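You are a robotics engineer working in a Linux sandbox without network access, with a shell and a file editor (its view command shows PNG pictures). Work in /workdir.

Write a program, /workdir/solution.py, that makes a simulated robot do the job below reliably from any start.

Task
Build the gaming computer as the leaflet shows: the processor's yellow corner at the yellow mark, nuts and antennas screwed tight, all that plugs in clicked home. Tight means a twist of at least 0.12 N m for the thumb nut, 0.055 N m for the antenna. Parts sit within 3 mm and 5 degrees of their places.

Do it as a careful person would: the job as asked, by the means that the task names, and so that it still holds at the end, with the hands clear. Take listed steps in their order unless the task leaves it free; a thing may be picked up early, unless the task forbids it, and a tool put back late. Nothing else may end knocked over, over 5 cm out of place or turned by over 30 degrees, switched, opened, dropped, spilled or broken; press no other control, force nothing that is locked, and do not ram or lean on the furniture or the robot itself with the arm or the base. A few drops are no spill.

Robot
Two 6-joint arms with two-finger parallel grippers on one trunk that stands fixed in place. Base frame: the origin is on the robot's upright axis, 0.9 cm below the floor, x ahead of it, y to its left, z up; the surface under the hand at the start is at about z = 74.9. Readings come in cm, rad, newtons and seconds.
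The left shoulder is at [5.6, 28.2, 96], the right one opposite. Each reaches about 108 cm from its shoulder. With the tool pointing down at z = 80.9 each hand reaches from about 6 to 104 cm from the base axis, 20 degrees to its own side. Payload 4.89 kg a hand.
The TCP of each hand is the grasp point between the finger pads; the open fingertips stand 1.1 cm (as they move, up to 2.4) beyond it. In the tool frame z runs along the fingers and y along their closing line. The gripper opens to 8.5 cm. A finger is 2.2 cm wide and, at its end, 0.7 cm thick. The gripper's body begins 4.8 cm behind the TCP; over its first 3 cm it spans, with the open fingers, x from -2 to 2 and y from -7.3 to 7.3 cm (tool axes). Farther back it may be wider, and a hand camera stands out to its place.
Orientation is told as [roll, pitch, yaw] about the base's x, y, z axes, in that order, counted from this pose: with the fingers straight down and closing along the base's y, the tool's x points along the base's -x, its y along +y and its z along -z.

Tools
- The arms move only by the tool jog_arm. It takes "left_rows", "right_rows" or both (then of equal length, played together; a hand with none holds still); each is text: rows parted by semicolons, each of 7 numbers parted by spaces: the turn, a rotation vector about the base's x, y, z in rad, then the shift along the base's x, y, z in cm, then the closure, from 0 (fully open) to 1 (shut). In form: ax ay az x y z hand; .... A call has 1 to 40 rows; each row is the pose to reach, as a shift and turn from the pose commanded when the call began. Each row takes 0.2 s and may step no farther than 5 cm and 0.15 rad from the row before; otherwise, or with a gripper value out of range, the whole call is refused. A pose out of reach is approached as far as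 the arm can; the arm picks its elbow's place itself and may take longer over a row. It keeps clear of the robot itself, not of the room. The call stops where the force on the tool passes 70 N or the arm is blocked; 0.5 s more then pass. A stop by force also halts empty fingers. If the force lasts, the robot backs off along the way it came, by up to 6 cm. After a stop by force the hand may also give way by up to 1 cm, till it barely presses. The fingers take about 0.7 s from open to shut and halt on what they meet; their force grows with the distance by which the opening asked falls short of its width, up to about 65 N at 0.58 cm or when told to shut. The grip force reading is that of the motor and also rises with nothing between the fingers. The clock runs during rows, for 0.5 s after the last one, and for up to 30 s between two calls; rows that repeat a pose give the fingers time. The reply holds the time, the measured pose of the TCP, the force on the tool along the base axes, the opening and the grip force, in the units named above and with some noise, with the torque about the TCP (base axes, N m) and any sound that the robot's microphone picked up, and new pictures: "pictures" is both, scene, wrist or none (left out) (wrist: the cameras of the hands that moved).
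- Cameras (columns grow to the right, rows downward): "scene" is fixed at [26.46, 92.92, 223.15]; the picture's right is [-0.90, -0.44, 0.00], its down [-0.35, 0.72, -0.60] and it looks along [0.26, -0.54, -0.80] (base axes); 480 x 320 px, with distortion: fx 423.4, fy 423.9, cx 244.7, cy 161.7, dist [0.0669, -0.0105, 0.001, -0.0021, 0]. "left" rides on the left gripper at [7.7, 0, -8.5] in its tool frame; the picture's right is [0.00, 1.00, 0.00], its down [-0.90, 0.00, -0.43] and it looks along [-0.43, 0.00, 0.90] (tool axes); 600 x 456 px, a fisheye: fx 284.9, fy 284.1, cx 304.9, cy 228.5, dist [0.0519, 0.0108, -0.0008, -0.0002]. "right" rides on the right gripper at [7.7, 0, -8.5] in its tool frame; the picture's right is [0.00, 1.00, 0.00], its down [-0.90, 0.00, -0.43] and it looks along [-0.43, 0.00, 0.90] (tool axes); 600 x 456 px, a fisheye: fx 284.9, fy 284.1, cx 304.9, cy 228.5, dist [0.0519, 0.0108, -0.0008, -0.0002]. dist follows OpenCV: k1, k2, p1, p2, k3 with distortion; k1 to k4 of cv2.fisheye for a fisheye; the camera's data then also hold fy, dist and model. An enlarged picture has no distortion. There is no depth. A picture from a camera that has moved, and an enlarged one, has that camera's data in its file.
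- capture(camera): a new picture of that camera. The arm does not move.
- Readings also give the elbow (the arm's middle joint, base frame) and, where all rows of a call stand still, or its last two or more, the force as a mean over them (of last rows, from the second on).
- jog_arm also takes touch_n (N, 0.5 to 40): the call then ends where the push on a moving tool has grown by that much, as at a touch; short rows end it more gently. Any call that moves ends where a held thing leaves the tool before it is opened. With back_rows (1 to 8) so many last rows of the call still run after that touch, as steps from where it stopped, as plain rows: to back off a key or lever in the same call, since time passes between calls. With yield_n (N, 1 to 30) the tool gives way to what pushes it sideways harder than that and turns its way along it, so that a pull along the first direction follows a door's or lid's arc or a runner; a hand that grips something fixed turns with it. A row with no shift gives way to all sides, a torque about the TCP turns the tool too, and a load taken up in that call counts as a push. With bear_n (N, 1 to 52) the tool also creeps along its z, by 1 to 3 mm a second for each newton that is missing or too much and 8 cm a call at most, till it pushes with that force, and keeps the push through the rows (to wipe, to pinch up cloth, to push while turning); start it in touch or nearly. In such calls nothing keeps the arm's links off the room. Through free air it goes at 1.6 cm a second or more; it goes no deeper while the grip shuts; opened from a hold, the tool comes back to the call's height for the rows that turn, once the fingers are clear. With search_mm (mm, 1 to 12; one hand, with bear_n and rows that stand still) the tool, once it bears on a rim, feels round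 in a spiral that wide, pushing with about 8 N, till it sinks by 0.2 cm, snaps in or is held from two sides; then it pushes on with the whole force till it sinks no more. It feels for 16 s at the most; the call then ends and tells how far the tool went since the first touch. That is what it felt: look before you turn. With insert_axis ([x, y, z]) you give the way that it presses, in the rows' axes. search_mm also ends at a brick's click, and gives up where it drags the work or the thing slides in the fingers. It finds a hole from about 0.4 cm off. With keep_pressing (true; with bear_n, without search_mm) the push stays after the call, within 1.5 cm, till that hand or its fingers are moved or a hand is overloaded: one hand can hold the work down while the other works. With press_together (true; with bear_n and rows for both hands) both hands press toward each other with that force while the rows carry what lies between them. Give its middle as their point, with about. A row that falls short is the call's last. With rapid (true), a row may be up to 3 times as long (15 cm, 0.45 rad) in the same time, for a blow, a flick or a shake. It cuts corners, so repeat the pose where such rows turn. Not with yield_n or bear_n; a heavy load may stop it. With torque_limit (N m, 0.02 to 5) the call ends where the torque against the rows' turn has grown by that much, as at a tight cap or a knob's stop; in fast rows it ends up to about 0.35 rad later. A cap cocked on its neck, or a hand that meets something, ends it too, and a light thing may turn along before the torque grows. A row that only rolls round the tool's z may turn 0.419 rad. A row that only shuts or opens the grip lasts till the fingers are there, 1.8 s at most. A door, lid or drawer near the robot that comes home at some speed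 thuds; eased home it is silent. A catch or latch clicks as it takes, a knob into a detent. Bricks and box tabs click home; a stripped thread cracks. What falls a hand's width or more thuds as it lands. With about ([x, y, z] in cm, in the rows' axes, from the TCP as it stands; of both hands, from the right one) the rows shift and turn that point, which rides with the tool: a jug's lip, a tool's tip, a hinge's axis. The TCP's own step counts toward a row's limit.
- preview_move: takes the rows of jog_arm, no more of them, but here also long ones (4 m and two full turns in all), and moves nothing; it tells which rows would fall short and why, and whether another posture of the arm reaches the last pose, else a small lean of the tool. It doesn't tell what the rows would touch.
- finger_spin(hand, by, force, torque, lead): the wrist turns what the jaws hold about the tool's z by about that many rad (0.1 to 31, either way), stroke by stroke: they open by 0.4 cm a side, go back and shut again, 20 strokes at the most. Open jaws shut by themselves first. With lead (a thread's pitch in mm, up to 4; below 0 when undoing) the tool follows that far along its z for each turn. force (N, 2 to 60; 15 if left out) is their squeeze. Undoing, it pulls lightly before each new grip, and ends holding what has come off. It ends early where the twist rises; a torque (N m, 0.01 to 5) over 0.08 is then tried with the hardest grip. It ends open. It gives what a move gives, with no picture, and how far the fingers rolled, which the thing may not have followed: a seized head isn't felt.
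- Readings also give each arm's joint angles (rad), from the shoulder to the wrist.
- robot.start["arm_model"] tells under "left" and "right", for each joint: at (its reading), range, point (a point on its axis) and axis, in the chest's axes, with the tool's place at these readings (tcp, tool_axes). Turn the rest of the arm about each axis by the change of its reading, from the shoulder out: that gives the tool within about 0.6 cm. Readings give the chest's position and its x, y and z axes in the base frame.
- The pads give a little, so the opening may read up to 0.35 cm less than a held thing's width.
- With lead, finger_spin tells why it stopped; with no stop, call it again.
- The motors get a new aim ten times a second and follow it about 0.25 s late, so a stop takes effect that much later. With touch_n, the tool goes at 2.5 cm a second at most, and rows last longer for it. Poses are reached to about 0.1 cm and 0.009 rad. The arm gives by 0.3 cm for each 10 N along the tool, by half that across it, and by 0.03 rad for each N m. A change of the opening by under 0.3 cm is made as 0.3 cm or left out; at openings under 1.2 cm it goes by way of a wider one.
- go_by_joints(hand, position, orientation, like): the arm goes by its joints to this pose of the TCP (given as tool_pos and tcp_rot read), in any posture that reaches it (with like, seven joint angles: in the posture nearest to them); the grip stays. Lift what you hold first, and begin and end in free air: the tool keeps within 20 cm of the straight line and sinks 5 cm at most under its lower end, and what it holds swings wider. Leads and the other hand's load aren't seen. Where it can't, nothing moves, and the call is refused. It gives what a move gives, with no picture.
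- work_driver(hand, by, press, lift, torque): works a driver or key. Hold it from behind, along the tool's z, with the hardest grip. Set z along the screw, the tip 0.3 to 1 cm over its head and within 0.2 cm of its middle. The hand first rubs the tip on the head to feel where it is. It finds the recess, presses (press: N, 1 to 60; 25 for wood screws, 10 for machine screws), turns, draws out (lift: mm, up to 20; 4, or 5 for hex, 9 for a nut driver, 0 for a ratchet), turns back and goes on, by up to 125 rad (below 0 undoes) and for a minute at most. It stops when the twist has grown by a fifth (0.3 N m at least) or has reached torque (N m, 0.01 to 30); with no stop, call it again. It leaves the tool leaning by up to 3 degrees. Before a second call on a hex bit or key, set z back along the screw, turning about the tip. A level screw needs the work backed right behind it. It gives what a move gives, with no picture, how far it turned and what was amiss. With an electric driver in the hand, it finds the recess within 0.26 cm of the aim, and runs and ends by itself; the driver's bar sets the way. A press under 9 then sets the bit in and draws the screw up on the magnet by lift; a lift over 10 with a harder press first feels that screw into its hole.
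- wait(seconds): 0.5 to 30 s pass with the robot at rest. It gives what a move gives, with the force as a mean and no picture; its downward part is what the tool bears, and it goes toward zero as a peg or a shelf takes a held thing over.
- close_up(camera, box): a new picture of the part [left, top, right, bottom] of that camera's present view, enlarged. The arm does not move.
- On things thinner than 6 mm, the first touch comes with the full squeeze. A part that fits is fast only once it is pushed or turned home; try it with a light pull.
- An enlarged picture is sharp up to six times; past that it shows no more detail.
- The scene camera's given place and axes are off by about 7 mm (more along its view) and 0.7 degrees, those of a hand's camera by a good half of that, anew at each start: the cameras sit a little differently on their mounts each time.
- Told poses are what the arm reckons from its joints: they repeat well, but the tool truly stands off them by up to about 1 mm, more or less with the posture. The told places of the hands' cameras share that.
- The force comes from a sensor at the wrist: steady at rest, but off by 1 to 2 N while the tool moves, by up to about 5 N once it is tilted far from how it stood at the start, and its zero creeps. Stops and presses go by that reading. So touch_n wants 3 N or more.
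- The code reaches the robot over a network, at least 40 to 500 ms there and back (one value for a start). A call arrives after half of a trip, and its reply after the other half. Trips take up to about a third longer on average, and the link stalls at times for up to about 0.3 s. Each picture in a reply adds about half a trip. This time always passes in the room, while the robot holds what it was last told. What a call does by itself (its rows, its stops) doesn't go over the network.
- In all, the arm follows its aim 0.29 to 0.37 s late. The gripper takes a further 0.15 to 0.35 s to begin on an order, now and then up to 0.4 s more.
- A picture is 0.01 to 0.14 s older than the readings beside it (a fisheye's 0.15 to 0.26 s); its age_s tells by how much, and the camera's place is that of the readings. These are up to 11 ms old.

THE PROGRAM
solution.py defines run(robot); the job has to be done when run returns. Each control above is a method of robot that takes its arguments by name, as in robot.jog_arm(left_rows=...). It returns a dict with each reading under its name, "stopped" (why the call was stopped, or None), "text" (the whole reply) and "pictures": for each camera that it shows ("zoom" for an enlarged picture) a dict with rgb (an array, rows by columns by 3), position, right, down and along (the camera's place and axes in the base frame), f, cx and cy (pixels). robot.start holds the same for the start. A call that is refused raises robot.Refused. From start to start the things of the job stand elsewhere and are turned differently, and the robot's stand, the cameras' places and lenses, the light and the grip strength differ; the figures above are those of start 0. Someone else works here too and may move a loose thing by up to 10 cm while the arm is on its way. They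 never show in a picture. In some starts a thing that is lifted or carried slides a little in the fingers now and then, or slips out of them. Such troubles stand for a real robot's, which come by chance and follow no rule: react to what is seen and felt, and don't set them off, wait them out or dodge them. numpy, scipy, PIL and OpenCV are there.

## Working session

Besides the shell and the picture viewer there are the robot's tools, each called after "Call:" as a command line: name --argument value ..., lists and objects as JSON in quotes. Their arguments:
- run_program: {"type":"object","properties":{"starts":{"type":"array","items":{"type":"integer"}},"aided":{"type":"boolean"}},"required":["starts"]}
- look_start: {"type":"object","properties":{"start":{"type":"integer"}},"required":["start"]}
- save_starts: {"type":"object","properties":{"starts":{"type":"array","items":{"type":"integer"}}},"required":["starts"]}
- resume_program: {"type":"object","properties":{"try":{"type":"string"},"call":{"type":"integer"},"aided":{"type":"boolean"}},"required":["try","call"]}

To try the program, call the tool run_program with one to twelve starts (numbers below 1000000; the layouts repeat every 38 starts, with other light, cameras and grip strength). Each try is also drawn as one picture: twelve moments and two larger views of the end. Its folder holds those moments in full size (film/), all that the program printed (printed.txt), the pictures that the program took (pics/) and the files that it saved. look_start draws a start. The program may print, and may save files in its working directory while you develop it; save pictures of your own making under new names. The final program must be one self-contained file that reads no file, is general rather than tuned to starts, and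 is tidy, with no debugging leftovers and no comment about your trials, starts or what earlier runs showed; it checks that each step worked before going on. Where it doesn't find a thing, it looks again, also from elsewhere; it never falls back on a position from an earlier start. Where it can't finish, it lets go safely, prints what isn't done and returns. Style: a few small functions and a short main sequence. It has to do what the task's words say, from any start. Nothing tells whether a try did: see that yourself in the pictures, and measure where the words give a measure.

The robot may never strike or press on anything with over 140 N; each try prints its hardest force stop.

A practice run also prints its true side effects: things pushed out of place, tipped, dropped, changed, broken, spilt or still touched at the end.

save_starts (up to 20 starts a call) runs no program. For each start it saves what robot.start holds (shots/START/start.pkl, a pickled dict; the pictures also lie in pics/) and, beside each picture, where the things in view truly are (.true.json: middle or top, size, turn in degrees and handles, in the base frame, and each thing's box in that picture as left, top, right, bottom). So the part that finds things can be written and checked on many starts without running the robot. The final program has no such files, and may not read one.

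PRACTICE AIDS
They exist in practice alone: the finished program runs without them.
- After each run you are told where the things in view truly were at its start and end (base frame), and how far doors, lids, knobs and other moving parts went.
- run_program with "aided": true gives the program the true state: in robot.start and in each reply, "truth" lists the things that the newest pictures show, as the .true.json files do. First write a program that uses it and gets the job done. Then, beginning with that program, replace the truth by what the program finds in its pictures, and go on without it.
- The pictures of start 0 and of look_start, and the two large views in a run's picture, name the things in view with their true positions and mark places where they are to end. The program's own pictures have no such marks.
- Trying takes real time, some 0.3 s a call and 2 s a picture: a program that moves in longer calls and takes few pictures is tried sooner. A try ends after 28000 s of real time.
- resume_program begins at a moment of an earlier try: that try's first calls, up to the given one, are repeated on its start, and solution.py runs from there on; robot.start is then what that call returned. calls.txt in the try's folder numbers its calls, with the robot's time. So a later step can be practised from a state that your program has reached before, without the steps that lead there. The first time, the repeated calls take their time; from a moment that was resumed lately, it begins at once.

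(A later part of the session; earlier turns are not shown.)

```bash
cd /workdir; cat src/a_geom.py src/b_shapes.py src/c_arm.py
```

```text
"""Builds the gaming computer of the leaflet with two arms and their hand cameras.

Every thing is a model of boxes and rods. The hand cameras fit these models to their pictures, a planner picks
an arm and a grip that is free of collisions at both ends, and each part is checked once it is in its seat.
Lengths are in cm, angles in rad; poses are 4 x 4 matrices in the base frame.
"""
import functools
import itertools
from dataclasses import dataclass, replace

import cv2
import numpy as np
from scipy.optimize import least_squares
from scipy.spatial import ConvexHull
from scipy.spatial.transform import Rotation

X, Y, Z = np.eye(3)
DOWN = np.diag([-1.0, 1, -1, 1])
NOTHING = np.zeros((0, 4, 3))
RANDOM = np.random.default_rng(0)


class Trouble(Exception):
    """A step did not work. cost: how much of the patience for a part that uses up."""

    def __init__(self, reason, cost=4):
        super().__init__(reason)
        self.cost = cost


# ---------------------------------------------------------------------------------------------------- geometry

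def pose(shift=(0, 0, 0), turn=(0, 0, 0)):
    """Poses from shifts and rotation vectors."""
    shift, turn = np.broadcast_arrays(np.asarray(shift, float), np.asarray(turn, float))
    T = np.tile(np.eye(4), shift.shape[:-1] + (1, 1))
    T[..., :3, :3] = Rotation.from_rotvec(turn.reshape(-1, 3).copy()).as_matrix().reshape(shift.shape + (3,))
    T[..., :3, 3] = shift
    return T


def from_axes(x, y, z, origin=(0, 0, 0)):
    u, _, v = np.linalg.svd(np.c_[x, y, z])
    T = np.eye(4)
    T[:3, :3], T[:3, 3] = u @ v, origin
    return T


def yawed(angles):
    return pose(turn=np.multiply.outer(angles, Z))


def scaling(factor):
    return np.diag([factor, factor, factor, 1.0])


def inv(T):
    return np.linalg.inv(T)


def apply(T, points):
    return np.asarray(points, float) @ T[:3, :3].T + T[:3, 3]


def carry(T, rows):
    """Moves items that consist of a point followed by vectors, by one pose or by many."""
    moved = rows @ np.swapaxes(T[..., None, :3, :3], -1, -2)
    moved[..., 0, :] += T[..., None, :3, 3]
    return moved


def about(point, change):
    """The motion that shifts by change[:3] and turns by change[3:] about a point."""
    return pose(point + change[..., :3], change[..., 3:6]) @ pose(-point)


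def rotvec(T):
    return Rotation.from_matrix(T[..., :3, :3]).as_rotvec()


def norm(v):
    return np.sqrt(dot(v, v))


def dot(a, b):
    return np.einsum("...i,...i", a, b)


def unit(v):
    return v / (norm(v)[..., None] + 1e-12)


def gap(A, B):
    """How far apart two poses are: the distance and the angle."""
    return norm(A[..., :3, 3] - B[..., :3, 3]), norm(rotvec(inv(A) @ B))


def corners(solids):
    signs = np.array([(1, *s) for s in itertools.product((-1, 1), repeat=3)])
    return (signs @ solids).reshape(solids.shape[:-3] + (-1, 3))


def clearance(movers, obstacles, enough=1.5):
    """For each set of boxes in movers, its distance from the obstacle boxes (a box: its middle and half axes)."""
    result = np.full(len(movers), float(enough))
    axes, halves = unit(obstacles[:, 1:]), norm(obstacles[:, 1:])
    for first in range(0, len(movers), 200):
        chunk = movers[first:first + 200]
        local = np.tensordot(chunk[:, :, 0], axes, (2, 2)) - dot(obstacles[:, :1], axes)
        rough = norm(np.maximum(abs(local) - halves, 0)) - norm(norm(chunk[:, :, 1:]))[..., None]
        i, j, n = np.nonzero(rough < enough)
        spans, apart = np.concatenate([chunk[i, j, 1:], obstacles[n, 1:]], 1), chunk[i, j, :1] - obstacles[n, :1]
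        near = separation(unit(spans), spans, apart) < enough
        i, spans, apart = i[near], spans[near], apart[near]
        crossed = np.cross(spans[:, :3, None], spans[:, None, 3:]).reshape(-1, 9, 3) + 1e-6 * X
        np.minimum.at(result, first + i, separation(unit(np.concatenate([spans, crossed], 1)), spans, apart))
    return result


def separation(directions, spans, apart):
    return (abs(dot(directions, apart)) - abs(directions @ np.swapaxes(spans, 1, 2)).sum(2)).max(1)


def hidden(points, eye, solids):
    """Which points lie behind one of the boxes, seen from the eye."""
    if not len(points):
        return np.zeros(0, bool)
    sight, offset = unit(points.mean(0) - eye), solids[:, 0] - eye
    solids = solids[norm(np.cross(offset, sight)) < norm(norm(solids[:, 1:])) + norm(np.ptp(points, axis=0))]
    halves = norm(solids[:, 1:])
    axes = unit(solids[:, 1:]) / np.maximum(halves - 0.02, 0.01)[..., None]
    start = np.tensordot(points, axes, (1, 2)) - dot(solids[:, :1], axes)
    way = dot(eye - solids[:, :1], axes) - start + 1e-9
    enter, leave = ((-np.sign(way) - start) / way).max(2), ((np.sign(way) - start) / way).min(2)
    return ((enter < leave) & (leave > 0) & (leave < 1) & (enter < 0.9)).any(1)


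# ------------------------------------------------------------------------------------------------------ shapes

COLOURS = {"black": (52, 51, 50), "grey": (115, 114, 114), "white": (222, 222, 220), "board": (80, 160, 110),
           "green": (55, 195, 95), "teal": (15, 115, 90), "tray": (90, 120, 165), "blue": (25, 60, 155),
           "purple": (85, 35, 135), "red": (165, 45, 35), "orange": (205, 105, 35), "yellow": (215, 190, 55),
           "gold": (165, 135, 35)}


@dataclass
class Shape:
    """Edge samples (point, direction, two face normals) with their radii, skin samples (point, normal times area)
    with their colours, boxes that hold the thing and boxes that lie within it."""
    edges: np.ndarray
    radii: np.ndarray
    skin: np.ndarray
    colours: np.ndarray
    solids: np.ndarray
    cores: np.ndarray

    def moved(self, T):
        return Shape(carry(T, self.edges), self.radii, carry(T, self.skin), self.colours, carry(T, self.solids),
                     carry(T, self.cores))


def joined(*shapes):
    return Shape(*(np.concatenate(arrays) for arrays in zip(*(vars(shape).values() for shape in shapes))))


def box(x0, x1, y0, y1, z0, z1):
    low, high = np.array([x0, y0, z0]), np.array([x1, y1, z1])
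    return np.vstack([(low + high) / 2, np.diag(abs(high - low) / 2)])


def spread(start, end, step):
    count = max(1, int(norm(end - start) / step))
    return start + np.outer((np.arange(count) + 0.5) / count, end - start)


def prism(outline, z0, z1, colour, core=1.0, radius=0.0):
    """An upright convex prism; with no height, a mark that is printed on a face."""
    low = np.c_[outline, np.full(len(outline), z0)]
    rise, middle, size = (z1 - z0) * Z, low.mean(0), np.ptp(low, axis=0)
    normals = unit(np.cross(np.roll(low, -1, 0) - low, Z))
    step = np.clip(size[:2].min() / 8, 0.6, 1.5)
    edges, skin = [], []
    for p, q, normal, before in zip(low, np.roll(low, -1, 0), normals, np.roll(normals, 1, 0)):
        lines = [(p + rise, q + rise, Z, normal), (p, q, -Z, normal), (p, p + rise, normal, before)]
        for start, end, a, b in lines if z1 > z0 else [(p, q, Z, Z)]:
            run = unit(end - start)
            edges += [(point, run, a, b) for point in spread(start + radius * run, end - radius * run, 0.3)]
        wall = [point for foot in spread(p, q, step) for point in spread(foot, foot + rise, step)]
        skin += [(point, normal * norm(q - p) * (z1 - z0) / len(wall)) for point in wall if z1 > z0]
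    half = size * core / 2
    lid = [point for row in spread(middle - half * X, middle + half * X, step)
           for point in spread(row - half * Y, row + half * Y, step)]
    area = size[0] * size[1] * core / len(lid)
    skin += [(point + rise, Z * area) for point in lid] + [(point, -Z * area) for point in lid if z1 > z0]
    solids, cores = (np.array([np.vstack([middle + rise / 2, np.diag(size * share + rise) / 2])])[:int(z1 > z0)]
                     for share in (1, core))
    skin = np.array(skin)[:len(skin) if colour else 0]
    return Shape(np.array(edges), np.full(len(edges), radius), skin, np.full(len(skin), colour, "U8"), solids, cores)


def block(x, y, width, depth, z0, z1, colour=None, radius=0.0):
    outline = [x, y] + np.array([(-1, -1), (1, -1), (1, 1), (-1, 1)]) * [width / 2, depth / 2]
    return prism(outline, z0, z1, colour, radius=radius)


def rod(x, y, diameter, z0, z1, colour=None):
    angles = np.linspace(0, 2 * np.pi, 12 if diameter < 1 else 24, endpoint=False)
    return prism([x, y] + diameter / 2 * np.c_[np.cos(angles), np.sin(angles)], z0, z1, colour, core=0.7)


def socket(x, y, width, depth, z0, z1, colour, wall=0.34):
    """A rim with a chamfered mouth, for a plug of the given width and depth."""
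    return joined(block(x, y, width + 2 * wall, depth + 2 * wall, z0, z1, colour),
                  block(x, y, width + 0.3, depth + 0.3, z1, z1))


def hull(*sides):
    """A box for the jaws to take that has no edges of its own."""
    return Shape(NOTHING, np.zeros(0), NOTHING[:, :2], np.zeros(0, "U8"), box(*sides)[None], NOTHING)


def corner_mark(x, y, z):
    return prism(np.array([(x, y), (x + 0.7, y), (x, y + 0.7)]), z, z, "yellow", core=0.4)


def tray(*fittings):
    rims = [block(*side, 0, 1.0) for s in (-1, 1) for side in ((12.35 * s, 0, 0.5, 25), (0, 13.35 * s, 23, 0.5))]
    return joined(block(0, 0, 24.4, 26.4, 0, 0.4, "tray"), *rims, *fittings)


POWER_BUTTON = hull(13.2, 14.9, 6.7, 8.4, 3.5, 4.3)
FRAME = joined(
    block(0, 0, 32.9, 20.9, 0.8, 1.2, "grey"), block(-5.32, 0, 21.85, 19.6, 1.84, 2, "board"),
    block(-15, 3.2, 1.59, 12.46, 2, 3.6, "white"), block(11.6, 6.2, 8.36, 6.95, 1.2, 3.58, "grey"),
    block(11.6, -4.8, 8.39, 10, 1.2, 1.8, "grey"), socket(9.8, 6.2, 1.2, 0.45, 3.58, 4.43, "black"),
    socket(-7.8, 3.6, 4, 4, 2, 2.53, "white"), socket(-8.5, -5, 3.4, 3.4, 2, 2.27, "grey", 0.21),
    POWER_BUTTON,
    socket(2.2, -5.8, 5, 0.8, 2, 3, "black"), socket(2.6, -8.7, 2.2, 0.16, 2, 2.8, "black"),
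    socket(-8.3, -8.2, 8.4, 0.16, 2, 2.8, "black"), corner_mark(-10.7, 0.7, 2.01),
    *(socket(11.6, y, 7, 0.7, 1.8, 3.61, "black") for y in (-8.2, -4.8, -1.4)),
    *(block(x, 2.6, 0.84, 14, 2, 2.55, "white") for x in (0.8, 3.6)),
    *(rod(x, 3.6, *size, "white") for x in (-12.8, -2.8) for size in ((0.79, 2, 3.02), (0.42, 3.02, 4.55))),
    *(rod(-15, y, 0.43, 3.6, 4.6, "gold") for y in (-2, 8.5)))
LEFT_TRAY = tray(block(-7, -8.8, 2.4, 2.4, 0.4, 1.2, "grey"))
RIGHT_TRAY = tray(
    block(6.5, -10, 6.36, 2.11, 0.4, 1.51, "grey"), block(6.5, -6.2, 3.55, 1.49, 0.4, 1.32, "grey"),
    block(-0.5, -9, 2.54, 1.8, 0.4, 1.35, "grey"), block(-2, 10.4, 12.6, 4.3, 0.4, 1.33, "grey"),
    *(block(x, -4, 1.49, 14.6, 0.4, 1.1, "grey") for x in (-9.2, -5.2)),
    *(block(6, y, 8.35, 2.04, 0.4, 2.33, "grey") for y in (-2.2, 1.4, 5)))
LEAFLET = joined(block(0, 15.3, 42, 29.7, -0.3, 0, "white").moved(pose(turn=np.pi / 3 * X)), hull(-21, 21, 2, 31, 0, 3))
STANDING = from_axes(X, Z, -Y)


@dataclass
class Kind:
    """A sort of part, upright with the origin under its middle.

    grips: which of its boxes the jaws take to mount it, along which axis, how deep from its top, and at what cost.
    mouth: how high over home it meets its seat. rests: how high it may stay once it has gone in by a light push.
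    turns: in how many ways it fits. torque: the twist that counts as tight.
    mistaken: the axis of a half turn after which it looks much the same but doesn't fit.
    sure: the least score in the pictures that nothing else on the table gets."""
    shape: Shape
    grips: tuple
    mouth: float
    rests: float
    turns: int = 1
    clicks: bool = True
    torque: float = 0
    mistaken: tuple = (0, 0, 0)
    sure: float = 0.62


PROCESSOR_MARK = corner_mark(-1.95, -1.95, 0.18)
PROCESSOR = Kind(
    joined(block(0, 0, 3.6, 2.92, 0.17, 0.5, "white", 0.06), block(0, 0, 4, 4, 0, 0.17, "board"), PROCESSOR_MARK),
    ((0, 1, 0.3, 0),), 0.3, 0.25, clicks=False, sure=0.88)
COOLER = Kind(
    joined(block(0, 0, 5.5, 10.96, 0.6, 3.2, "grey"), block(0, 0, 4, 4, 0, 0.6, "orange"),
           block(0, 0, 11.53, 1.55, 0.3, 0.6, "white"), *(rod(x, 0, 0.6, 0.6, 0.6) for x in (-5, 5)),
           *(block(0, y, 4, 0.125, 3.2, 3.2) for y in 0.3305 * (np.arange(1, 33) - 16.5)),
           *(block(x, 0, 0.22, 10.96, 3.2, 3.45, "black") for x in (-2.64, 2.64)),
           *(block(0, y, 5.5, d, 3.2, 3.45, "black") for y, d in ((-5.37, 0.22), (0, 0.5), (5.37, 0.22)))),
    ((0, 0, 1.5, 0),), 1.6, 0.4, turns=2, clicks=False)
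NUT = Kind(
    joined(rod(0, 0, 1.84, 3, 4.4, "gold"), rod(0, 0, 1.1, 0, 3, "gold"), rod(0, 0, 0.47, 4.4, 4.4)),
    ((0, 0, 1.2, 0),), 1.2, 0.8, turns=24, clicks=False, torque=0.12)
FAN = Kind(
    joined(block(0, 0, 5, 5, 0, 1.5, "black"), rod(0, 0, 4.7, 1.5, 1.5, "white"), rod(0, 0, 1.7, 1.47, 1.47),
           joined(rod(0, 0, 4.7, 0, 0, "white"), block(0, 0, 4.6, 0.3, 0, 0)).moved(DOWN)),
    ((0, 0, 0.9, 0), (0, 1, 0.9, 0)), 0.3, 0.1, turns=4, mistaken=(1, 0, 0), sure=0.88)
HEAT_SINK = Kind(
    joined(hull(-1.7, 1.7, -1.7, 1.7, 0, 1.5), block(0, 0, 3.4, 3.4, 0, 0.23, "blue"),
           *(block(0, 0.41 * n, 3.4, 0.12, 0.23, 1.5, "blue") for n in range(-4, 5))),
    ((0, 0, 1.0, 0), (0, 1, 1.0, 1)), 0.4, 0.2, turns=2)
MEMORY = Kind(
    joined(block(0, 0, 0.66, 13.33, 0.66, 3.62, "red", 0.13), block(0, 0, 0.74, 10.05, 3.12, 3.9, "white", 0.05),
           block(0, -2.81, 0.13, 7.71, 0, 0.66, "yellow"), block(0, 4.01, 0.13, 5.31, 0, 0.66, "yellow")),
    ((0, 0, 1.3, 0),), 0.54, 0.35, mistaken=(0, 0, 1))
SOUND_CARD = Kind(
    joined(block(0, 0, 5.4, 0.16, 0.83, 4.96, "blue"), block(0, 0, 4.6, 1.04, 0.83, 4.55, "white"),
           block(0, 0, 2.2, 0.16, 0, 0.83, "yellow")),
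    ((1, 1, 1.6, 0), (0, 0, 2.2, 1)), 0.79, 0.55, turns=2)
POWER_MODULE = Kind(
    joined(block(0, 0, 5.3, 1.4, 1.08, 3.4, "yellow", 0.13), block(0, 0, 5, 0.8, 0, 1.08, "yellow")),
    ((0, 0, 1.9, 0), (0, 1, 1.9, 0.5)), 0.99, 0.6, turns=2)
GRAPHICS_CARD = Kind(
    joined(hull(-7.5, 7.5, -1.9, 0.42, 0.85, 6.8), hull(-4.2, 4.2, -1.9, 0.42, 0, 6.8),
           block(0, 0, 15, 0.17, 0.85, 6.8, "board"), block(0, -0.99, 14.5, 1.82, 0.9, 6.55, "black", 0.18),
           block(0, 0.25, 14.5, 0.34, 0.9, 6.56, "white"), block(0, -1.02, 10, 1.2, 6.55, 6.69),
           block(-3.69, 0, 1.02, 0.16, 0, 0.85, "yellow"), block(0.66, 0, 7.08, 0.16, 0, 0.85, "yellow"),
           *(rod(x, 3.78, size, 1.9, 1.9, colour).moved(STANDING)
             for x in (-3.6, 3.6) for size, colour in ((5.04, "grey"), (1.63, "orange")))),
    ((0, 1, 2.4, 0),), 0.79, 0.5)
FLASH_KEY = Kind(
    joined(block(0, 0, 1.8, 0.87, 1.12, 5.1, "green", 0.25), block(0, 0, 1.2, 0.45, 0, 1.12, "yellow")),
    ((0, 0, 2.2, 0), (0, 1, 2.2, 0.5)), 0.87, 0.53, turns=2)
ANTENNA = Kind(
    joined(rod(0, 0, 1.27, 1.13, 8.25, "black"), rod(0, 0, 1.3, 0, 1.13, "gold"), hull(-0.3, 0.3, -0.3, 0.3, 8, 8.7)),
    ((0, 0, 2.2, 0),), 1.0, 0.6, turns=24, clicks=False, torque=0.055, sure=0.8)


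def drive(colour):
    return Kind(block(0, 0, 7, 0.7, 0, 10, colour, 0.1), ((0, 0, 2.6, 0), (0, 1, 2.6, 1)), 1.82, 1.4, turns=2)


# The leaflet's steps in order: name, kind, tray, place in that tray, seat in the frame or, for a fan, on the cooler.
STEPS = (
    ("processor", PROCESSOR, "left", (-7, -8.8, 1.2), (-7.8, 3.6, 2.3)),
    ("cooler", COOLER, "left", (4.5, -4.5, 0.4), (-7.8, 3.6, 2.8)),
    ("first thumb nut", NUT, "left", (-4.5, -3, 0.4), (-12.8, 3.6, 3.4)),
    ("second thumb nut", NUT, "left", (-9, -3, 0.4), (-2.8, 3.6, 3.4)),
    ("first fan", FAN, "left", (8, 8, 0.4), (0, 2.75, 3.15)),
    ("second fan", FAN, "left", (1.2, 8, 0.4), (0, -2.75, 3.15)),
    ("heat sink", HEAT_SINK, "left", (-6.8, 3.5, 0.4), (-8.5, -5, 2.25)),
    ("first memory stick", MEMORY, "right", (-9.2, -4, 0.45), (0.8, 2.6, 2)),
    ("second memory stick", MEMORY, "right", (-5.2, -4, 0.45), (3.6, 2.6, 2)),
    ("power module", POWER_MODULE, "right", (6.5, -10, 0.45), (2.2, -5.8, 2)),
    ("sound card", SOUND_CARD, "right", (6.5, -6.2, 0.45), (2.6, -8.7, 2)),
    ("graphics card", GRAPHICS_CARD, "right", (-2, 10.4, 0.45), (-8.3, -8.2, 2)),
    ("purple drive", drive("purple"), "right", (6, -2.2, 0.4), (11.6, -1.4, 1.8)),
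    ("orange drive", drive("orange"), "right", (6, 1.4, 0.4), (11.6, -8.2, 1.8)),
    ("teal drive", drive("teal"), "right", (6, 5, 0.4), (11.6, -4.8, 1.8)),
    ("flash key", FLASH_KEY, "right", (-0.5, -9, 0.45), (9.8, 6.2, 3.6)),
    ("first antenna", ANTENNA, "left", (-4.5, 10, 0.4), (-15, 8.5, 3.6)),
    ("second antenna", ANTENNA, "left", (-9, 10, 0.4), (-15, -2, 3.6)))


def fingertip(opening):
    """How far the fingertips stand beyond the TCP."""
    return np.sqrt(5.7 ** 2 - (opening / 2 - 0.6) ** 2) - 3.27


def open_pads():
    """The two pads of the open hand as its camera sees them, in tool axes."""
    angles, tip = np.linspace(0, np.pi / 2, 5), fingertip(8.5)
    corner = [0.61, tip - 0.49] + 0.49 * np.c_[np.cos(angles), np.sin(angles)]
    outline = np.vstack([(-1.1, tip - 3.73), (1.1, tip - 3.73), corner, corner[::-1] * [-1, 1]])
    pad = joined(prism(outline, 4.26, 4.41, None, 0.9), prism(outline, 4.41, 4.92, None, 0.9)).moved(STANDING)
    return joined(pad, pad.moved(pose(turn=np.pi * Z)))


def gripper(opening):
    """The boxes of a hand in its tool axes: four for the pads, two for their backs, and then the rest."""
    y, tip = opening / 2, fingertip(opening)
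    finger = [(0.7, y, y + 0.75, tip - 3.8, tip), (1.1, y, y + 0.75, tip - 3.8, tip - 0.4),
              (0.75, y + 0.7, y + 1.35, tip - 3.9, tip - 0.65),
              (1.45, y + 0.3, 0.85 * y + 3.8, tip - 5.6, tip - 3.8), (2, y + 0.3, 0.5 * y + 5.3, tip - 7.5, tip - 5.6)]
    body = [(-2, 2, -3.8, 3.8, -8, -4.9), (-2, 2, -7.3, 7.3, -10.8, tip - 7.5), (-5.5, 3.3, -3.8, 3.8, -11.6, -7.9),
            (6.2, 9.8, -1.6, 1.6, -12, -8.1), (3, 7, -1.6, 1.6, -13.5, -10), (-3.9, 3.9, -3.9, 3.9, -30, -10.3)]
    return np.array([box(-x, x, side * y0, side * y1, z0, z1) for x, y0, y1, z0, z1 in finger for side in (-1, 1)]
                    + [box(*sides) for sides in body])


# -------------------------------------------------------------------------------------------------------- arms

UPPER_ARM, FOREARM, SIDE_STEP, WRIST, HAND = 42.5, 39.2, 13.4, 10.0, 24.2
STRETCH, WIDEST, SLACK, DRIFT = UPPER_ARM + FOREARM - 0.6, 8.5, 0.7, 0.007


def camera_pose(picture):
    return from_axes(picture["right"], picture["down"], picture["along"], picture["position"])


def in_reach(postures):
    """These postures, drawn in as far as the arm's length asks."""
    postures = np.array(postures)
    postures[..., 1] = np.clip(postures[..., 1], 22, np.sqrt(STRETCH ** 2 - postures[..., 2] ** 2))
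    return postures


class Arm:
    """One arm. Its posture is told by six numbers: the azimuth of the arm's plane, the wrist's radius and height
    in that plane, and the wrist's pitch, swing and roll."""

    def __init__(self, robot, side):
        self.robot, self.side, self.sign = robot, side, 1 if side == "left" else -1
        self.base = np.array([6, 42 * self.sign, 96.0])
        self.load = self.hold = self.grip = None
        self.clicks = self.push = 0
        self.read(robot.start)
        self.aim, self.opening = self.tool, WIDEST
        self.mount, self.lens = inv(self.tool) @ camera_pose(robot.start["pictures"][side]), np.eye(4)

    def read(self, reply):
        turn = Rotation.from_euler("xyz", reply[self.side + "_tcp_rot"]).as_rotvec()
        self.tool = pose(reply[self.side + "_tool_pos"], turn) @ DOWN
        self.width, self.squeeze = reply[self.side + "_gripper_width"], reply[self.side + "_finger_force"]
        self.force, self.torque = np.array([reply[self.side + "_force"], reply[self.side + "_wrist_torque"]])
        self.clicks += "snap" in str(reply.get("heard"))
        if self.load:
            self.load.pose = self.tool @ self.hold
            if not self.holds(self.grip):
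                self.load.holder = self.load = None
                self.aim = self.tool
                raise Trouble("it slipped out of the fingers")
        return reply

    def holds(self, grip):
        return self.squeeze > 5 and max(grip.width - 0.6, 0.3) < self.width < grip.width + 0.4

    def twist(self, point):
        """The torque on the tool about the upright through a point."""
        return (self.torque + np.cross(self.tool[:3, 3] - point, self.force) / 100)[2]

    def posture(self, tool):
        wrist = tool[..., :3, 3] - HAND * tool[..., :3, 2] - self.base
        radius = np.sqrt(np.maximum(dot(wrist[..., :2], wrist[..., :2]) - SIDE_STEP ** 2, 1))
        azimuth = np.arctan2(wrist[..., 1], wrist[..., 0]) + self.sign * np.arctan2(SIDE_STEP, radius)
        local = pose(turn=-azimuth[..., None] * Z) @ tool @ DOWN
        dip, swing, roll = Rotation.from_matrix(local[..., :3, :3]).as_euler("YXZ").T
        return np.stack([azimuth, radius - WRIST * np.cos(dip), wrist[..., 2] + WRIST * np.sin(dip), -dip, swing, roll], -1)

    def wrist_pose(self, posture, pitch):
        azimuth, radius, height = posture.T[:3, ..., None]
        place = radius * X - self.sign * SIDE_STEP * Y + height * Z
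        return pose(self.base, azimuth * Z) @ pose(place, -pitch[..., None] * Y)

    def tool_at(self, posture):
        swing, roll = posture.T[4:, ..., None]
        wrist = self.wrist_pose(posture, posture[..., 3])
        return wrist @ pose(WRIST * X, swing * X) @ pose(-HAND * Z, roll * Z) @ DOWN

    def above(self, tool, height):
        return self.tool_at(in_reach(self.posture(pose(height * Z) @ tool)))

    def links(self, posture):
        """The poses of the upper arm, at the shoulder, and of the forearm, at the wrist."""
        span = np.clip(norm(posture[..., 1:3]), 5, STRETCH)
        slope = np.arctan2(posture[..., 2], posture[..., 1])
        up, down = (np.arccos((a ** 2 + span ** 2 - b ** 2) / (2 * a * span))
                    for a, b in ((UPPER_ARM, FOREARM), (FOREARM, UPPER_ARM)))
        return self.wrist_pose(posture * [1, 0, 0, 0, 0, 0], slope + up), self.wrist_pose(posture, slope - down)

    def spare(self, tool):
        """How much reach is left at these poses; below zero where a joint would be beyond its range or the
        camera would meet the forearm."""
        posture = self.posture(tool)
        _, radius, height, pitch, swing, roll = posture.T
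        camera = (inv(self.links(posture)[1]) @ tool @ self.mount)[..., :3, 3] - self.sign * SIDE_STEP * Y
        allowed = (abs(roll) < 2.97) & (abs(swing) < 1.15) & (pitch > -1) & (pitch < 1.8) & (radius > 20)
        allowed &= norm(camera - np.minimum(camera, 0) * X) > 11
        return np.where(allowed, STRETCH - np.hypot(radius, height), -9)

    def solids(self, tools, hand=None):
        """The boxes of the hand and the arm at each of these poses."""
        posture, s = self.posture(tools), self.sign
        wrist = np.array([box(-5.8, 7, -4, 4, -4, 4), box(-4, 4, 4 * s, 18.5 * s, -4, 4)])
        forearm = np.array([box(-FOREARM, 6, 8.5 * s, 18 * s, -4.4, 4.4), box(-4.4, 4.4, 6 * s, 20 * s, -6, 6)])
        upper_arm = np.array([box(0, 37, -5.5, 5.5, -5.5, 5.5), box(36, UPPER_ARM + 6, -8 * s, 18 * s, -6, 6)])
        return np.concatenate([carry(tools, gripper(self.width) if hand is None else hand),
                               carry(self.wrist_pose(posture, posture[:, 3]), wrist),
                               *map(carry, self.links(posture), (upper_arm, forearm))], 1)

    @property
    def body(self):
        return self.solids(self.tool[None])[0]

    @property
    def pads(self):
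        return self.tool @ pose((fingertip(self.width) - 1) * Z)

    def jog(self, tools, **options):
        """Plays these poses as rows, in as many calls as it takes or until a call is stopped; returns why, if so."""
        for first in range(0, len(tools), 40):
            chunk = np.array(tools[first:first + 40])
            rows = np.c_[rotvec(chunk @ inv(self.aim)), chunk[:, :3, 3] - self.aim[:3, 3],
                         np.full(len(chunk), 1 - self.opening / WIDEST)]
            text = ";".join(" ".join(f"{number:.5f}" for number in row) for row in rows)
            reply = self.read(self.robot.jog_arm(**{self.side + "_rows": text}, **options))
            distance, angle = gap(self.tool, chunk[-1])
            if reply["stopped"] or distance > 0.8 or angle > 0.06:
                self.aim = self.tool
                return reply["stopped"] or "it fell short"
            self.aim = chunk[-1]
        return None

    def line(self, goal, step=2.0, rest=1, **options):
        """Moves the tool straight to a pose."""
        distance, angle = gap(self.aim, goal)
        count = int(max(distance / step, angle / 0.1)) + 1
        change = np.r_[goal[:3, 3] - self.aim[:3, 3], rotvec(goal @ inv(self.aim))]
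        shares = np.minimum(np.arange(1, count + rest + 1) / count, 1)
        return self.jog(about(self.aim[:3, 3], np.outer(shares, change)) @ self.aim, **options)

    def shift(self, by, **options):
        return self.line(pose(by) @ self.aim, **options)

    def jaws(self, opening):
        self.opening = float(np.clip(opening, 0, WIDEST))
        return self.jog([self.aim] * 2)

    def press(self, force, circling=0):
        """Bears down with a force, standing still or in circles of so many cm that help a part off a rim.
        A push bends the arm outward, so the tool is drawn in to match."""
        draw = DRIFT * (force - self.push) * yawed(self.posture(self.aim)[0])[:3, 0]
        phase = np.linspace(0, 8 * np.pi, 36 if circling else 6)[:, None]
        circle = np.c_[np.cos(phase) * X + np.sin(phase) * Y, np.sin(1.5 * phase) * Z / 16]
        change = circling * np.sin(phase / 8) * circle - np.minimum(phase / 12, 1) * np.r_[draw, 0 * Z]
        self.jog(about(self.aim[:3, 3], change) @ self.aim, bear_n=force, insert_axis=[0, 0, -1])
        self.aim, self.push = self.tool, force

    def ease_off(self):
        """Ends a press, which has led the commanded pose far beyond the true one."""
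        self.press(1.5)

    def let_go(self, holder):
        self.load.holder, self.load = holder, None
        self.jaws(self.width + SLACK)

    def path(self, postures):
        """The tool's poses along straight lines between postures, at most one row apart."""
        tools = []
        for start, end in zip(postures, postures[1:]):
            probe = self.tool_at(np.linspace(start, end, 13))
            distance, angle = gap(probe[:-1], probe[1:])
            count = int(12 * max(distance.max() / 4.4, angle.max() / 0.135)) + 1
            shares = np.r_[np.arange(count) + 0.5, count] / count
            tools += list(self.tool_at(start + np.outer(shares, end - start)))
        return np.array(tools)
```

```bash
cd /workdir; cat src/d_world.py src/e_plan.py src/f_vision.py
```

```text
# ------------------------------------------------------------------------------------------------------ things

class Thing:
    """Anything on the table. aside: how far the robot has pulled it from its place."""

    def __init__(self, name, shape, scale, place):
        self.name, self.shape, self.scale, self.pose = name, shape.moved(scaling(scale)), scale, place
        self.size = np.ptp(corners(self.shape.solids), axis=0)
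        self.middle = corners(self.shape.solids).min(0) + self.size / 2
        self.holder, self.lost, self.aside = None, False, np.zeros(3)

    @property
    def centre(self):
        return apply(self.pose, self.middle)

    @property
    def solids(self):
        return carry(self.pose, self.shape.solids)


class Part(Thing):
    """A thing to be mounted. holder: the tray, arm or frame that has it now. base: what its seat is on."""

    def __init__(self, name, kind, holder, nest, base, seat):
        super().__init__(name, kind.shape, holder.scale, holder.pose @ pose(np.multiply(nest, holder.scale)))
        self.kind, self.holder, self.base, self.seat = kind, holder, base, pose(np.multiply(seat, holder.scale))
        self.turns = yawed(np.arange(kind.turns) * 2 * np.pi / kind.turns)
        self.flip = about(self.middle, np.r_[0, 0, 0, kind.mistaken] * np.pi)
        hue, light = hue_plane([COLOURS[name] for name in kind.shape.colours])
        self.tint = np.average(np.c_[hue, light / 3], 0, norm(kind.shape.skin[:, 1]))
        self.lost, self.strayed, self.fast, self.tries = kind is GRAPHICS_CARD, False, False, 0

    @property
    def home(self):
        return self.base.pose @ self.seat

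    @property
    def offset(self):
        """How far it is from its seat: sideways, upward and in angle."""
        local = inv(self.home) @ self.pose
        angle = np.arccos(min(local[2, 2], 1)) if self.kind.torque else gap(local, self.turns)[1].min()
        return norm(local[:2, 3]), local[2, 3], angle

    @property
    def seated(self):
        return np.all(np.less(self.offset, (0.27, self.kind.rests + 0.15, 0.05 if self.size[2] < 2 else 0.09)))


# ------------------------------------------------------------------------------------------------------- grips

TILTS = np.radians(np.arange(-67.5, 68, 7.5))


@dataclass
class Grips:
    """Ways to hold a part: the tool's pose in the part's axes, the width between the jaws, how deep they take it,
    what the grip costs, and whether the part can be mounted so."""
    tool: np.ndarray
    width: np.ndarray
    bite: np.ndarray
    cost: np.ndarray
    mounts: np.ndarray

    @classmethod
    def of(cls, rows):
        return cls(*map(np.array, zip(*rows)))

    def __getitem__(self, which):
        return Grips(*(values[which] for values in vars(self).values()))

    def __len__(self):
        return len(self.cost)

    def some(self, count):
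        """A mixed choice that favours the cheap ones."""
        return self[np.argsort(self.cost + 8 * RANDOM.random(len(self)))[:count]]

    def hands(self):
        """The boxes of the pads once they are shut, and of the hand as it comes with the jaws a little open."""
        made = {w: np.concatenate([gripper(w + 0.2)[:4], gripper(w + SLACK)]) for w in set(self.width)}
        return np.array([made[w] for w in self.width])


def side_grips(solid, axis, out, bite, extra, mounts):
    """Grips that close along an axis of a box and come in over one of its sides."""
    half, closing = norm(solid[1:]), np.eye(3)[axis]
    sideways, width = np.cross(closing, out), 2 * half[axis]
    room = max(half @ abs(sideways) - 1.2, 0)
    count = int(room / 1.4 + 0.3)
    for offset, tilt, sign in itertools.product(np.arange(-count, count + 1) * room / max(count, 1), TILTS, (1, -1)):
        along = np.sin(tilt) * sideways - np.cos(tilt) * out
        height = half @ abs(out) - bite + 0.5 + 0.6 * (np.cos(tilt) + abs(np.sin(tilt)))
        origin = solid[0] + offset * sideways + height * out + (1.1 - fingertip(width)) * along
        cost = (3 * tilt ** 2 + 1.2 * abs(tilt) / max(bite, 0.3) + 0.25 * offset ** 2) * (1 if mounts else 0.15)
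        tool = from_axes(np.cross(sign * closing, along), sign * closing, along, origin)
        yield tool, width, bite, cost + extra, mounts and abs(tilt) < 1.1


@functools.lru_cache(None)
def grips_of(part):
    mounting = {(index, axis): (bite * part.scale, cost) for index, axis, bite, cost in part.kind.grips}
    rows, boxes = [], enumerate(part.shape.solids[:2])
    for (index, solid), axis, out in itertools.product(boxes, range(3), (X, Y, Z, -X, -Y, -Z)):
        size = 2 * norm(solid[1:])
        if out[2] > 0 and (index, axis) in mounting:
            rows += side_grips(solid, axis, out, *mounting[index, axis], True)
        elif out[axis] == 0 and 0.4 < size[axis] < WIDEST - SLACK:
            for bite in {np.clip(size @ abs(out) - 0.25, 0.35, most) for most in (1.0, 2.0)}:
                rows += side_grips(solid, axis, out, bite, 1 / bite + 0.5 / np.delete(size, axis).min(), False)
    grips = Grips.of(rows)
    return grips[clearance(carry(grips.tool, grips.hands()), part.shape.cores, 0.1) > -0.02]


@functools.lru_cache(None)
def pokes():
    """The shut fingertips with their lowest point at the origin, turned and tilted in every way."""
    return Grips.of((turn @ tool, *rest) for tool, *rest in side_grips(box(0, 0, 0, 0, 1, 1), 0, Z, 1, 0, True)
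                    for turn in yawed(np.arange(12) * np.pi / 12))


def from_above(tools):
    return (tools[..., 2, 2] < -0.3) & (abs(tools[..., 2, 1]) < 0.72)


def grip_costs(arm, grips, places, obstacles):
    """What each grip costs with the part at each of these places; infinite where it can't be."""
    hands, costs = grips.hands(), np.full((len(places), len(grips)), np.inf)
    tools = places[:, None] @ grips.tool
    place, grip = np.nonzero(from_above(tools))
    if len(grip):
        tools = tools[place, grip]
        spare = np.minimum(arm.spare(tools), arm.spare(pose(3 * Z) @ tools))
        place, grip, tools, spare = (values[spare > 0] for values in (place, grip, tools, spare))
    if len(grip):
        solids = arm.solids(tools, hands[grip])
        room = np.minimum(clearance(solids[:, :10], obstacles, 0.6), clearance(solids[:, 10:], obstacles, 0.9) - 0.2)
        roll = np.maximum(abs(arm.posture(tools)[:, 5]) - 1.5, 0)
        cost = grips.cost[grip] + 0.15 * np.maximum(3 - spare, 0) ** 2 + 6 * (0.6 - room) ** 3 + 0.1 * roll ** 2
        costs[place, grip] = np.where(room > 0.08, cost, np.inf)
    return costs


def cheapest(grips, costs):
    """The grips that can be at one of the places, each at its lowest cost."""
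    return replace(grips, cost=costs.min(0))[np.isfinite(costs.min(0))]


# ------------------------------------------------------------------------------------------------------ vision

DIRECTIONS = 8


def hue_plane(rgb):
    """A colour's place in the plane of hue and saturation, and the logarithm of its brightness."""
    red, green, blue = np.moveaxis(np.asarray(rgb, np.float32), -1, 0)
    value = np.maximum(np.maximum(red, green), blue) + 12
    return np.stack([red - (green + blue) / 2, 0.87 * (green - blue)], -1) / value[..., None], np.log(value)


class View:
    """An enlarged picture from a hand's camera, with the boxes of the arms that may hide things in it."""

    def __init__(self, picture, arm, blockers):
        self.rgb, self.arm, self.blockers = picture["rgb"], arm, blockers
        self.focal, self.middle, self.told = picture["f"], np.array([picture["cx"], picture["cy"]]), camera_pose(picture)
        self.size = np.array(self.rgb.shape[1::-1])
        self.image = cv2.GaussianBlur(np.sqrt(self.rgb.astype(np.float32) + 12), (0, 0), 0.8)
        self.grain = max(0.12, 2 * float(np.median(norm(np.diff(self.image[::4], axis=1)))))

    @property
    def pose(self):
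        return self.told @ self.arm.lens

    @property
    def tool(self):
        return self.told @ inv(self.arm.mount)

    def pixels(self, points):
        """Where points, given in the camera's axes, are in the picture."""
        return self.middle + self.focal * points[..., :2] / np.maximum(points[..., 2:], 1)

    def shows(self, pixels):
        return ((pixels > 4) & (pixels < self.size - 5)).all(-1)

    def evidence(self):
        """For each named colour and each direction of an edge, how much every pixel speaks for it."""
        hue, light = hue_plane(cv2.GaussianBlur(self.rgb, (0, 0), 0.8))
        layers = []
        for colour in COLOURS.values():
            own_hue, own_light = hue_plane(colour)
            paler = dot(hue - own_hue, own_hue / max(norm(own_hue), 0.2))
            miss = (dot(hue - own_hue, hue - own_hue) - 0.6 * paler ** 2) / 0.13 ** 2 + (light - own_light) ** 2 / 0.5 ** 2
            likely = np.exp(-miss / 2)
            layers.append(np.minimum(np.log(0.35 + 0.65 * likely / min(likely.mean() + 0.01, 0.2)), 1.5))
        slopes = [cv2.Sobel(self.image, -1, *order) / 8 for order in ((1, 0), (0, 1))]
        strength = dot(slopes[0], slopes[0]) + dot(slopes[1], slopes[1])
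        for angle in np.arange(DIRECTIONS) * np.pi / DIRECTIONS:
            across = float(np.cos(angle)) * slopes[1] - float(np.sin(angle)) * slopes[0]
            layers.append((dot(across, across) / (strength + 1e-9)) ** 8 * strength / (strength + self.grain ** 2))
        free = np.ones(self.rgb.shape[:2], np.float32)
        for outline in corners(carry(inv(self.pose), self.blockers)[:, None]):
            if outline[:, 2].min() > 1:
                cv2.fillConvexPoly(free, cv2.convexHull(self.pixels(outline).astype(np.int32)), 0)
        return np.array(layers, np.float32), free

    def softened(self, blur):
        """The evidence at a size that forgives a miss of so many pixels, and the factor that it was shrunk by."""
        layers, free = self.evidence
        shrink, soft = min(1, 1.2 / blur), []
        for index, layer in enumerate(layers):
            if index >= len(COLOURS):
                layer = cv2.dilate(layer, np.ones((2 * round(blur / 2) + 1,) * 2, np.uint8))
                layer = layer - 0.7 * cv2.blur(layer, (int(12 * blur) + 9,) * 2)
            small = cv2.resize(layer * free, None, fx=shrink, fy=shrink, interpolation=cv2.INTER_AREA)
            soft.append(cv2.GaussianBlur(small, (0, 0), 0.8))
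        return np.array(soft), shrink

    def crossings(self, pixels, tangents, reach):
        """Across each model edge: the offsets of the picture's edges and their strengths, in half pixels' steps."""
        normals, offsets = tangents[:, ::-1] * [-1, 1], np.arange(-reach - 1, reach + 1.1, 0.5)
        lines = pixels[:, None] + offsets[:, None] * normals[:, None]
        a, b, c, d = (cv2.remap(self.image, (lines + s * tangents[:, None]).astype(np.float32), None, cv2.INTER_LINEAR,
                                borderMode=cv2.BORDER_REPLICATE) for s in (-3, -1, 1, 3))
        profile, along = (a + b + c + d) / 4, norm(a + b - c - d)[:, 2:-2] / 8
        slope = norm(profile[:, 2:] - profile[:, :-2])
        before, peak, after = slope[:, :-2], slope[:, 1:-1], slope[:, 2:]
        fine = np.clip(0.25 * (before - after) / (before + after - 2 * peak - 1e-6), -0.25, 0.25)
        clear, parallel = (peak ** 2 / (peak ** 2 + other ** 2 + 1e-9) for other in (self.grain, along))
        return offsets[2:-2] + fine, (peak > before) * (peak >= after) * clear * parallel ** 6


def outlined(edges):
    """Which edge samples, given in a camera's axes, are creases that face it or lie on the outline."""
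    a, b = dot(edges[..., 0, :], edges[..., 2, :]) < 0, dot(edges[..., 0, :], edges[..., 3, :]) < 0
    bend = dot(edges[..., 2, :], edges[..., 3, :]) / dot(edges[..., 2, :], edges[..., 2, :])
    return np.where((bend > 0.5) & (bend < 0.999), a ^ b, a | b)


def bare(shape):
    """Edge and skin samples without those that the shape itself covers."""
    axes = shape.cores[:, 1:] / dot(shape.cores[:, 1:], shape.cores[:, 1:])[..., None]

    def outside(points):
        return (abs(np.tensordot(points, axes, (1, 2)) - dot(shape.cores[:, :1], axes)).max(2) > 0.99).all(1)

    open_edges = outside(shape.edges[:, 0] + 0.05 * shape.edges[:, 3])
    open_skin = np.all([outside(shape.skin[:, 0] + d * unit(shape.skin[:, 1])) for d in (0.05, 0.35, 0.7)], 0)
    return shape.edges[open_edges], shape.skin[open_skin], shape.colours[open_skin]


def likeness(views, shape, poses, slack, samples=120):
    """How well the shape's colours and edges fit the pictures at each pose, give or take slack cm."""
    edges, skin, colours = bare(shape)
    area = norm(skin[:, 1])
    area /= np.sqrt((colours[:, None] == colours) @ area)
    chosen = RANDOM.choice(len(skin), samples, p=area / area.sum())
    skin, colours = skin[chosen], np.array([list(COLOURS).index(name) for name in colours[chosen]])
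    edges = edges[RANDOM.permutation(len(edges))[:samples]]
    sums = np.zeros((2, 2, len(poses)))
    for view in views:
        local = (inv(view.pose) @ poses).astype(np.float32)
        layers, shrink = view.softened(max(slack * view.focal / np.median(norm(local[:, :3, 3])), 1))

        def tally(layer, pixels, counts):
            column, row = np.clip((pixels + 0.5) * shrink, 0, np.array(layers.shape[:0:-1]) - 1).astype(int).transpose(2, 0, 1)
            inside = counts & view.shows(pixels)
            return (layers[layer, row, column] * inside).sum(1), (inside.sum(1) + counts.sum(1)) / 2 + 1

        for part in np.array_split(np.arange(len(poses)), len(poses) * samples // 200000 + 1):
            faces, lines = carry(local[part], skin.astype(np.float32)), carry(local[part], edges.astype(np.float32))
            sums[0][:, part] += tally(colours, view.pixels(faces[:, :, 0]), dot(faces[:, :, 0], faces[:, :, 1]) < 0)
            pixels = view.pixels(lines[:, :, 0])
            run = view.pixels(lines[:, :, 0] + 0.1 * lines[:, :, 1]) - pixels
            direction = np.rint(np.arctan2(run[..., 1], run[..., 0]) * DIRECTIONS / np.pi).astype(int) % DIRECTIONS
            sums[1][:, part] += tally(len(COLOURS) + direction, pixels, outlined(lines))
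    return sums[0, 0] / sums[0, 1] + 3 * sums[1, 0] / sums[1, 1]


def search(views, shape, poses, jitter, tries=2400, axes=None):
    """The likeliest poses near a coarse set of guesses, best first, with their scores. jitter: how far off a guess
    may be, as a shift along and a turn about the axes, by default the base's, and a change of size."""
    middle, slack = corners(shape.solids).mean(0), max(jitter[:3])
    scores = likeness(views, shape, poses, slack)
    for share, each in ((1, 40), (0.6, 80), (0.35, 160), (0.2, 300), (0.1, 480)):
        poses = np.repeat(poses[np.resize(np.argsort(-scores), tries // each), None], each, 1)
        change = RANDOM.normal(size=poses.shape[:2] + (7,)) * np.multiply(jitter, share)
        change[:, 0] = 0
        if axes is not None:
            change[..., :6] = change[..., :6] @ np.kron(np.eye(2), axes[:3, :3].T)
        poses = about(poses[..., :3, :3] @ middle + poses[..., :3, 3], change) @ poses
        poses[..., :3, :3] *= 1 + change[..., 6, None, None]
        scores = likeness(views, shape, poses.reshape(-1, 4, 4), 0.6 * share * slack, 300).reshape(len(poses), -1)
        poses, scores = poses[np.arange(len(poses)), scores.argmax(1)], scores.max(1)
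    return poses[np.argsort(-scores)], np.sort(scores)[::-1]


def rounded_off(edges, radii, creases):
    """Where edge samples, given in a camera's axes, appear when the edges are rounded."""
    corner, aside = unit(edges[:, 2:]).sum(1), unit(np.cross(edges[:, 0], edges[:, 1]))
    outward = np.where(creases[:, None], unit(corner), aside * np.sign(dot(aside, corner))[:, None])
    return edges[:, 0] + radii[:, None] * (outward - corner)


def edge_rows(view, shape, blockers, place, nudged):
    """The model's visible edge samples in one picture: pixels, tangents, and how they move with each unknown."""
    edges = carry(place, shape.edges)
    facing = dot(edges[:, :1], edges[:, 2:]) < 0
    crisp = ~facing.all(1) | (shape.radii * view.focal < 5 * edges[:, 0, 2])
    seen = np.nonzero(outlined(edges) & crisp & view.shows(view.pixels(edges[:, 0])) & (edges[:, 0, 2] > 2))[0]
    proud = edges[:, 0] + 0.03 * (edges[:, 2:] * facing[..., None]).sum(1)
    solids = np.concatenate([carry(place, shape.cores), carry(inv(view.pose), blockers)])
    seen = seen[~hidden(proud[seen], np.zeros(3), solids)]
    points, pixels = shape.edges[seen, 0], view.pixels(edges[seen, 0])
    tangents = unit(view.pixels(edges[seen, 0] + 0.01 * edges[seen, 1]) - pixels)
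    slopes = np.array([dot(view.pixels(apply(T, points)) - pixels, tangents[:, ::-1] * [-1, 1]) for T in nudged]).T
    doubt = np.hypot(0.7, 0.02 * view.focal / edges[seen, 0, 2])
    return view.pixels(rounded_off(edges[seen], shape.radii[seen], facing[seen].all(1))), tangents, slopes, doubt


def leverage(slopes):
    """Weights for edge samples, by which the few that alone tell of an unknown count for more."""
    weights = dot(slopes @ inv(slopes.T @ slopes / len(slopes) + np.eye(slopes.shape[1])), slopes) + 1
    return weights / weights.sum()


def settle(offsets, strengths, slopes, doubt, x, starts):
    """From each start, the nearest step of the unknowns that puts the model's edges on the pictures' edges.
    Returns the steps, best first, and the share of the edges that each of them finds."""
    rows, weights, steps = np.arange(len(slopes)), leverage(slopes), starts
    products = (slopes[:, :, None] * slopes[:, None]).reshape(len(slopes), -1)
    for width, kept in ((3, 150), (1.7, 80), (1.2, 40), (0.9, 20)) if len(starts) > 1 else ((1.3, 1), (0.9, 1), (0.9, 1)):
        blur = 2 * width * float(np.median(doubt))
        near, pull = (np.pad(cv2.GaussianBlur(table, (0, 1), blur, borderType=cv2.BORDER_CONSTANT), ((0, 0), (1, 1)))
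                      for table in (strengths, strengths * offsets))
        pull, near = pull / (near + 1e-9), np.minimum(2.5 * blur * near, 1)
        for last in (False, False, False, True):
            columns = np.clip(2 * steps @ slopes.T + near.shape[1] / 2, 0, near.shape[1] - 1).astype(int)
            shares = near[rows, columns] @ weights
            best = np.argsort(0.002 * dot(x + steps, x + steps) - shares)[:kept]
            steps, shares, columns = steps[best], shares[best], columns[best]
            if not last:
                trust = 0.15 * near[rows, columns] / (near[rows, columns] + 0.15) / doubt ** 2
                normal = (trust @ products).reshape(-1, len(x), len(x)) + np.eye(len(x))
                steps = np.linalg.solve(normal, ((trust * pull[rows, columns]) @ slopes - x)[..., None])[..., 0]
    return steps, near[rows, columns] ** 3 @ weights


def fit(sightings, places, sigma):
    """Fits unknowns, each near zero within its sigma, so that model edges lie on the pictures' edges.

    sightings: (view, shape, boxes that may hide it). places(x): each shape's pose in its camera's axes.
    Returns the unknowns and the share of the model's edges that were found."""
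    x, nudges = np.zeros(len(sigma)), 0.01 * np.eye(len(sigma))
    for spreads in ((1.2, 0.6, 0.3), (0.5,), ()):
        variants = np.array([places((x + nudge) * sigma) for nudge in nudges])
        rows = [(sighting[0], *edge_rows(*sighting, T, variants[:, n]))
                for n, (sighting, T) in enumerate(zip(sightings, places(x * sigma)))]
        rows = [row for row in rows if len(row[1])]
        if sum(len(row[1]) for row in rows) < 12:
            return x * sigma, 0.0
        slopes, doubt = 100 * np.vstack([row[3] for row in rows]), np.hstack([row[4] for row in rows])
        reach = int(np.clip(3 * max(spreads, default=0) * np.percentile(norm(slopes), 80), 10, 120))
        offsets, strengths = map(np.vstack, zip(*(row[0].crossings(*row[1:3], reach) for row in rows)))
        steps = np.zeros((1, len(x)))
        for width in spreads:
            jumps = RANDOM.normal(size=(1500, len(x))) * RANDOM.random((1500, 1)) * (RANDOM.random((1500, len(x))) < 0.7)
            starts = np.vstack([steps, steps[RANDOM.integers(len(steps), size=1500)] + 2 * width * jumps])
            some = slice(None, None, len(slopes) // 700 + 1)
            steps = settle(offsets[some], strengths[some], slopes[some], doubt[some], x, starts)[0]
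        steps, shares = settle(offsets, strengths, slopes, doubt, x, steps[:1])
        x = x + steps[0]
    return x * sigma, float(shares[0])
```

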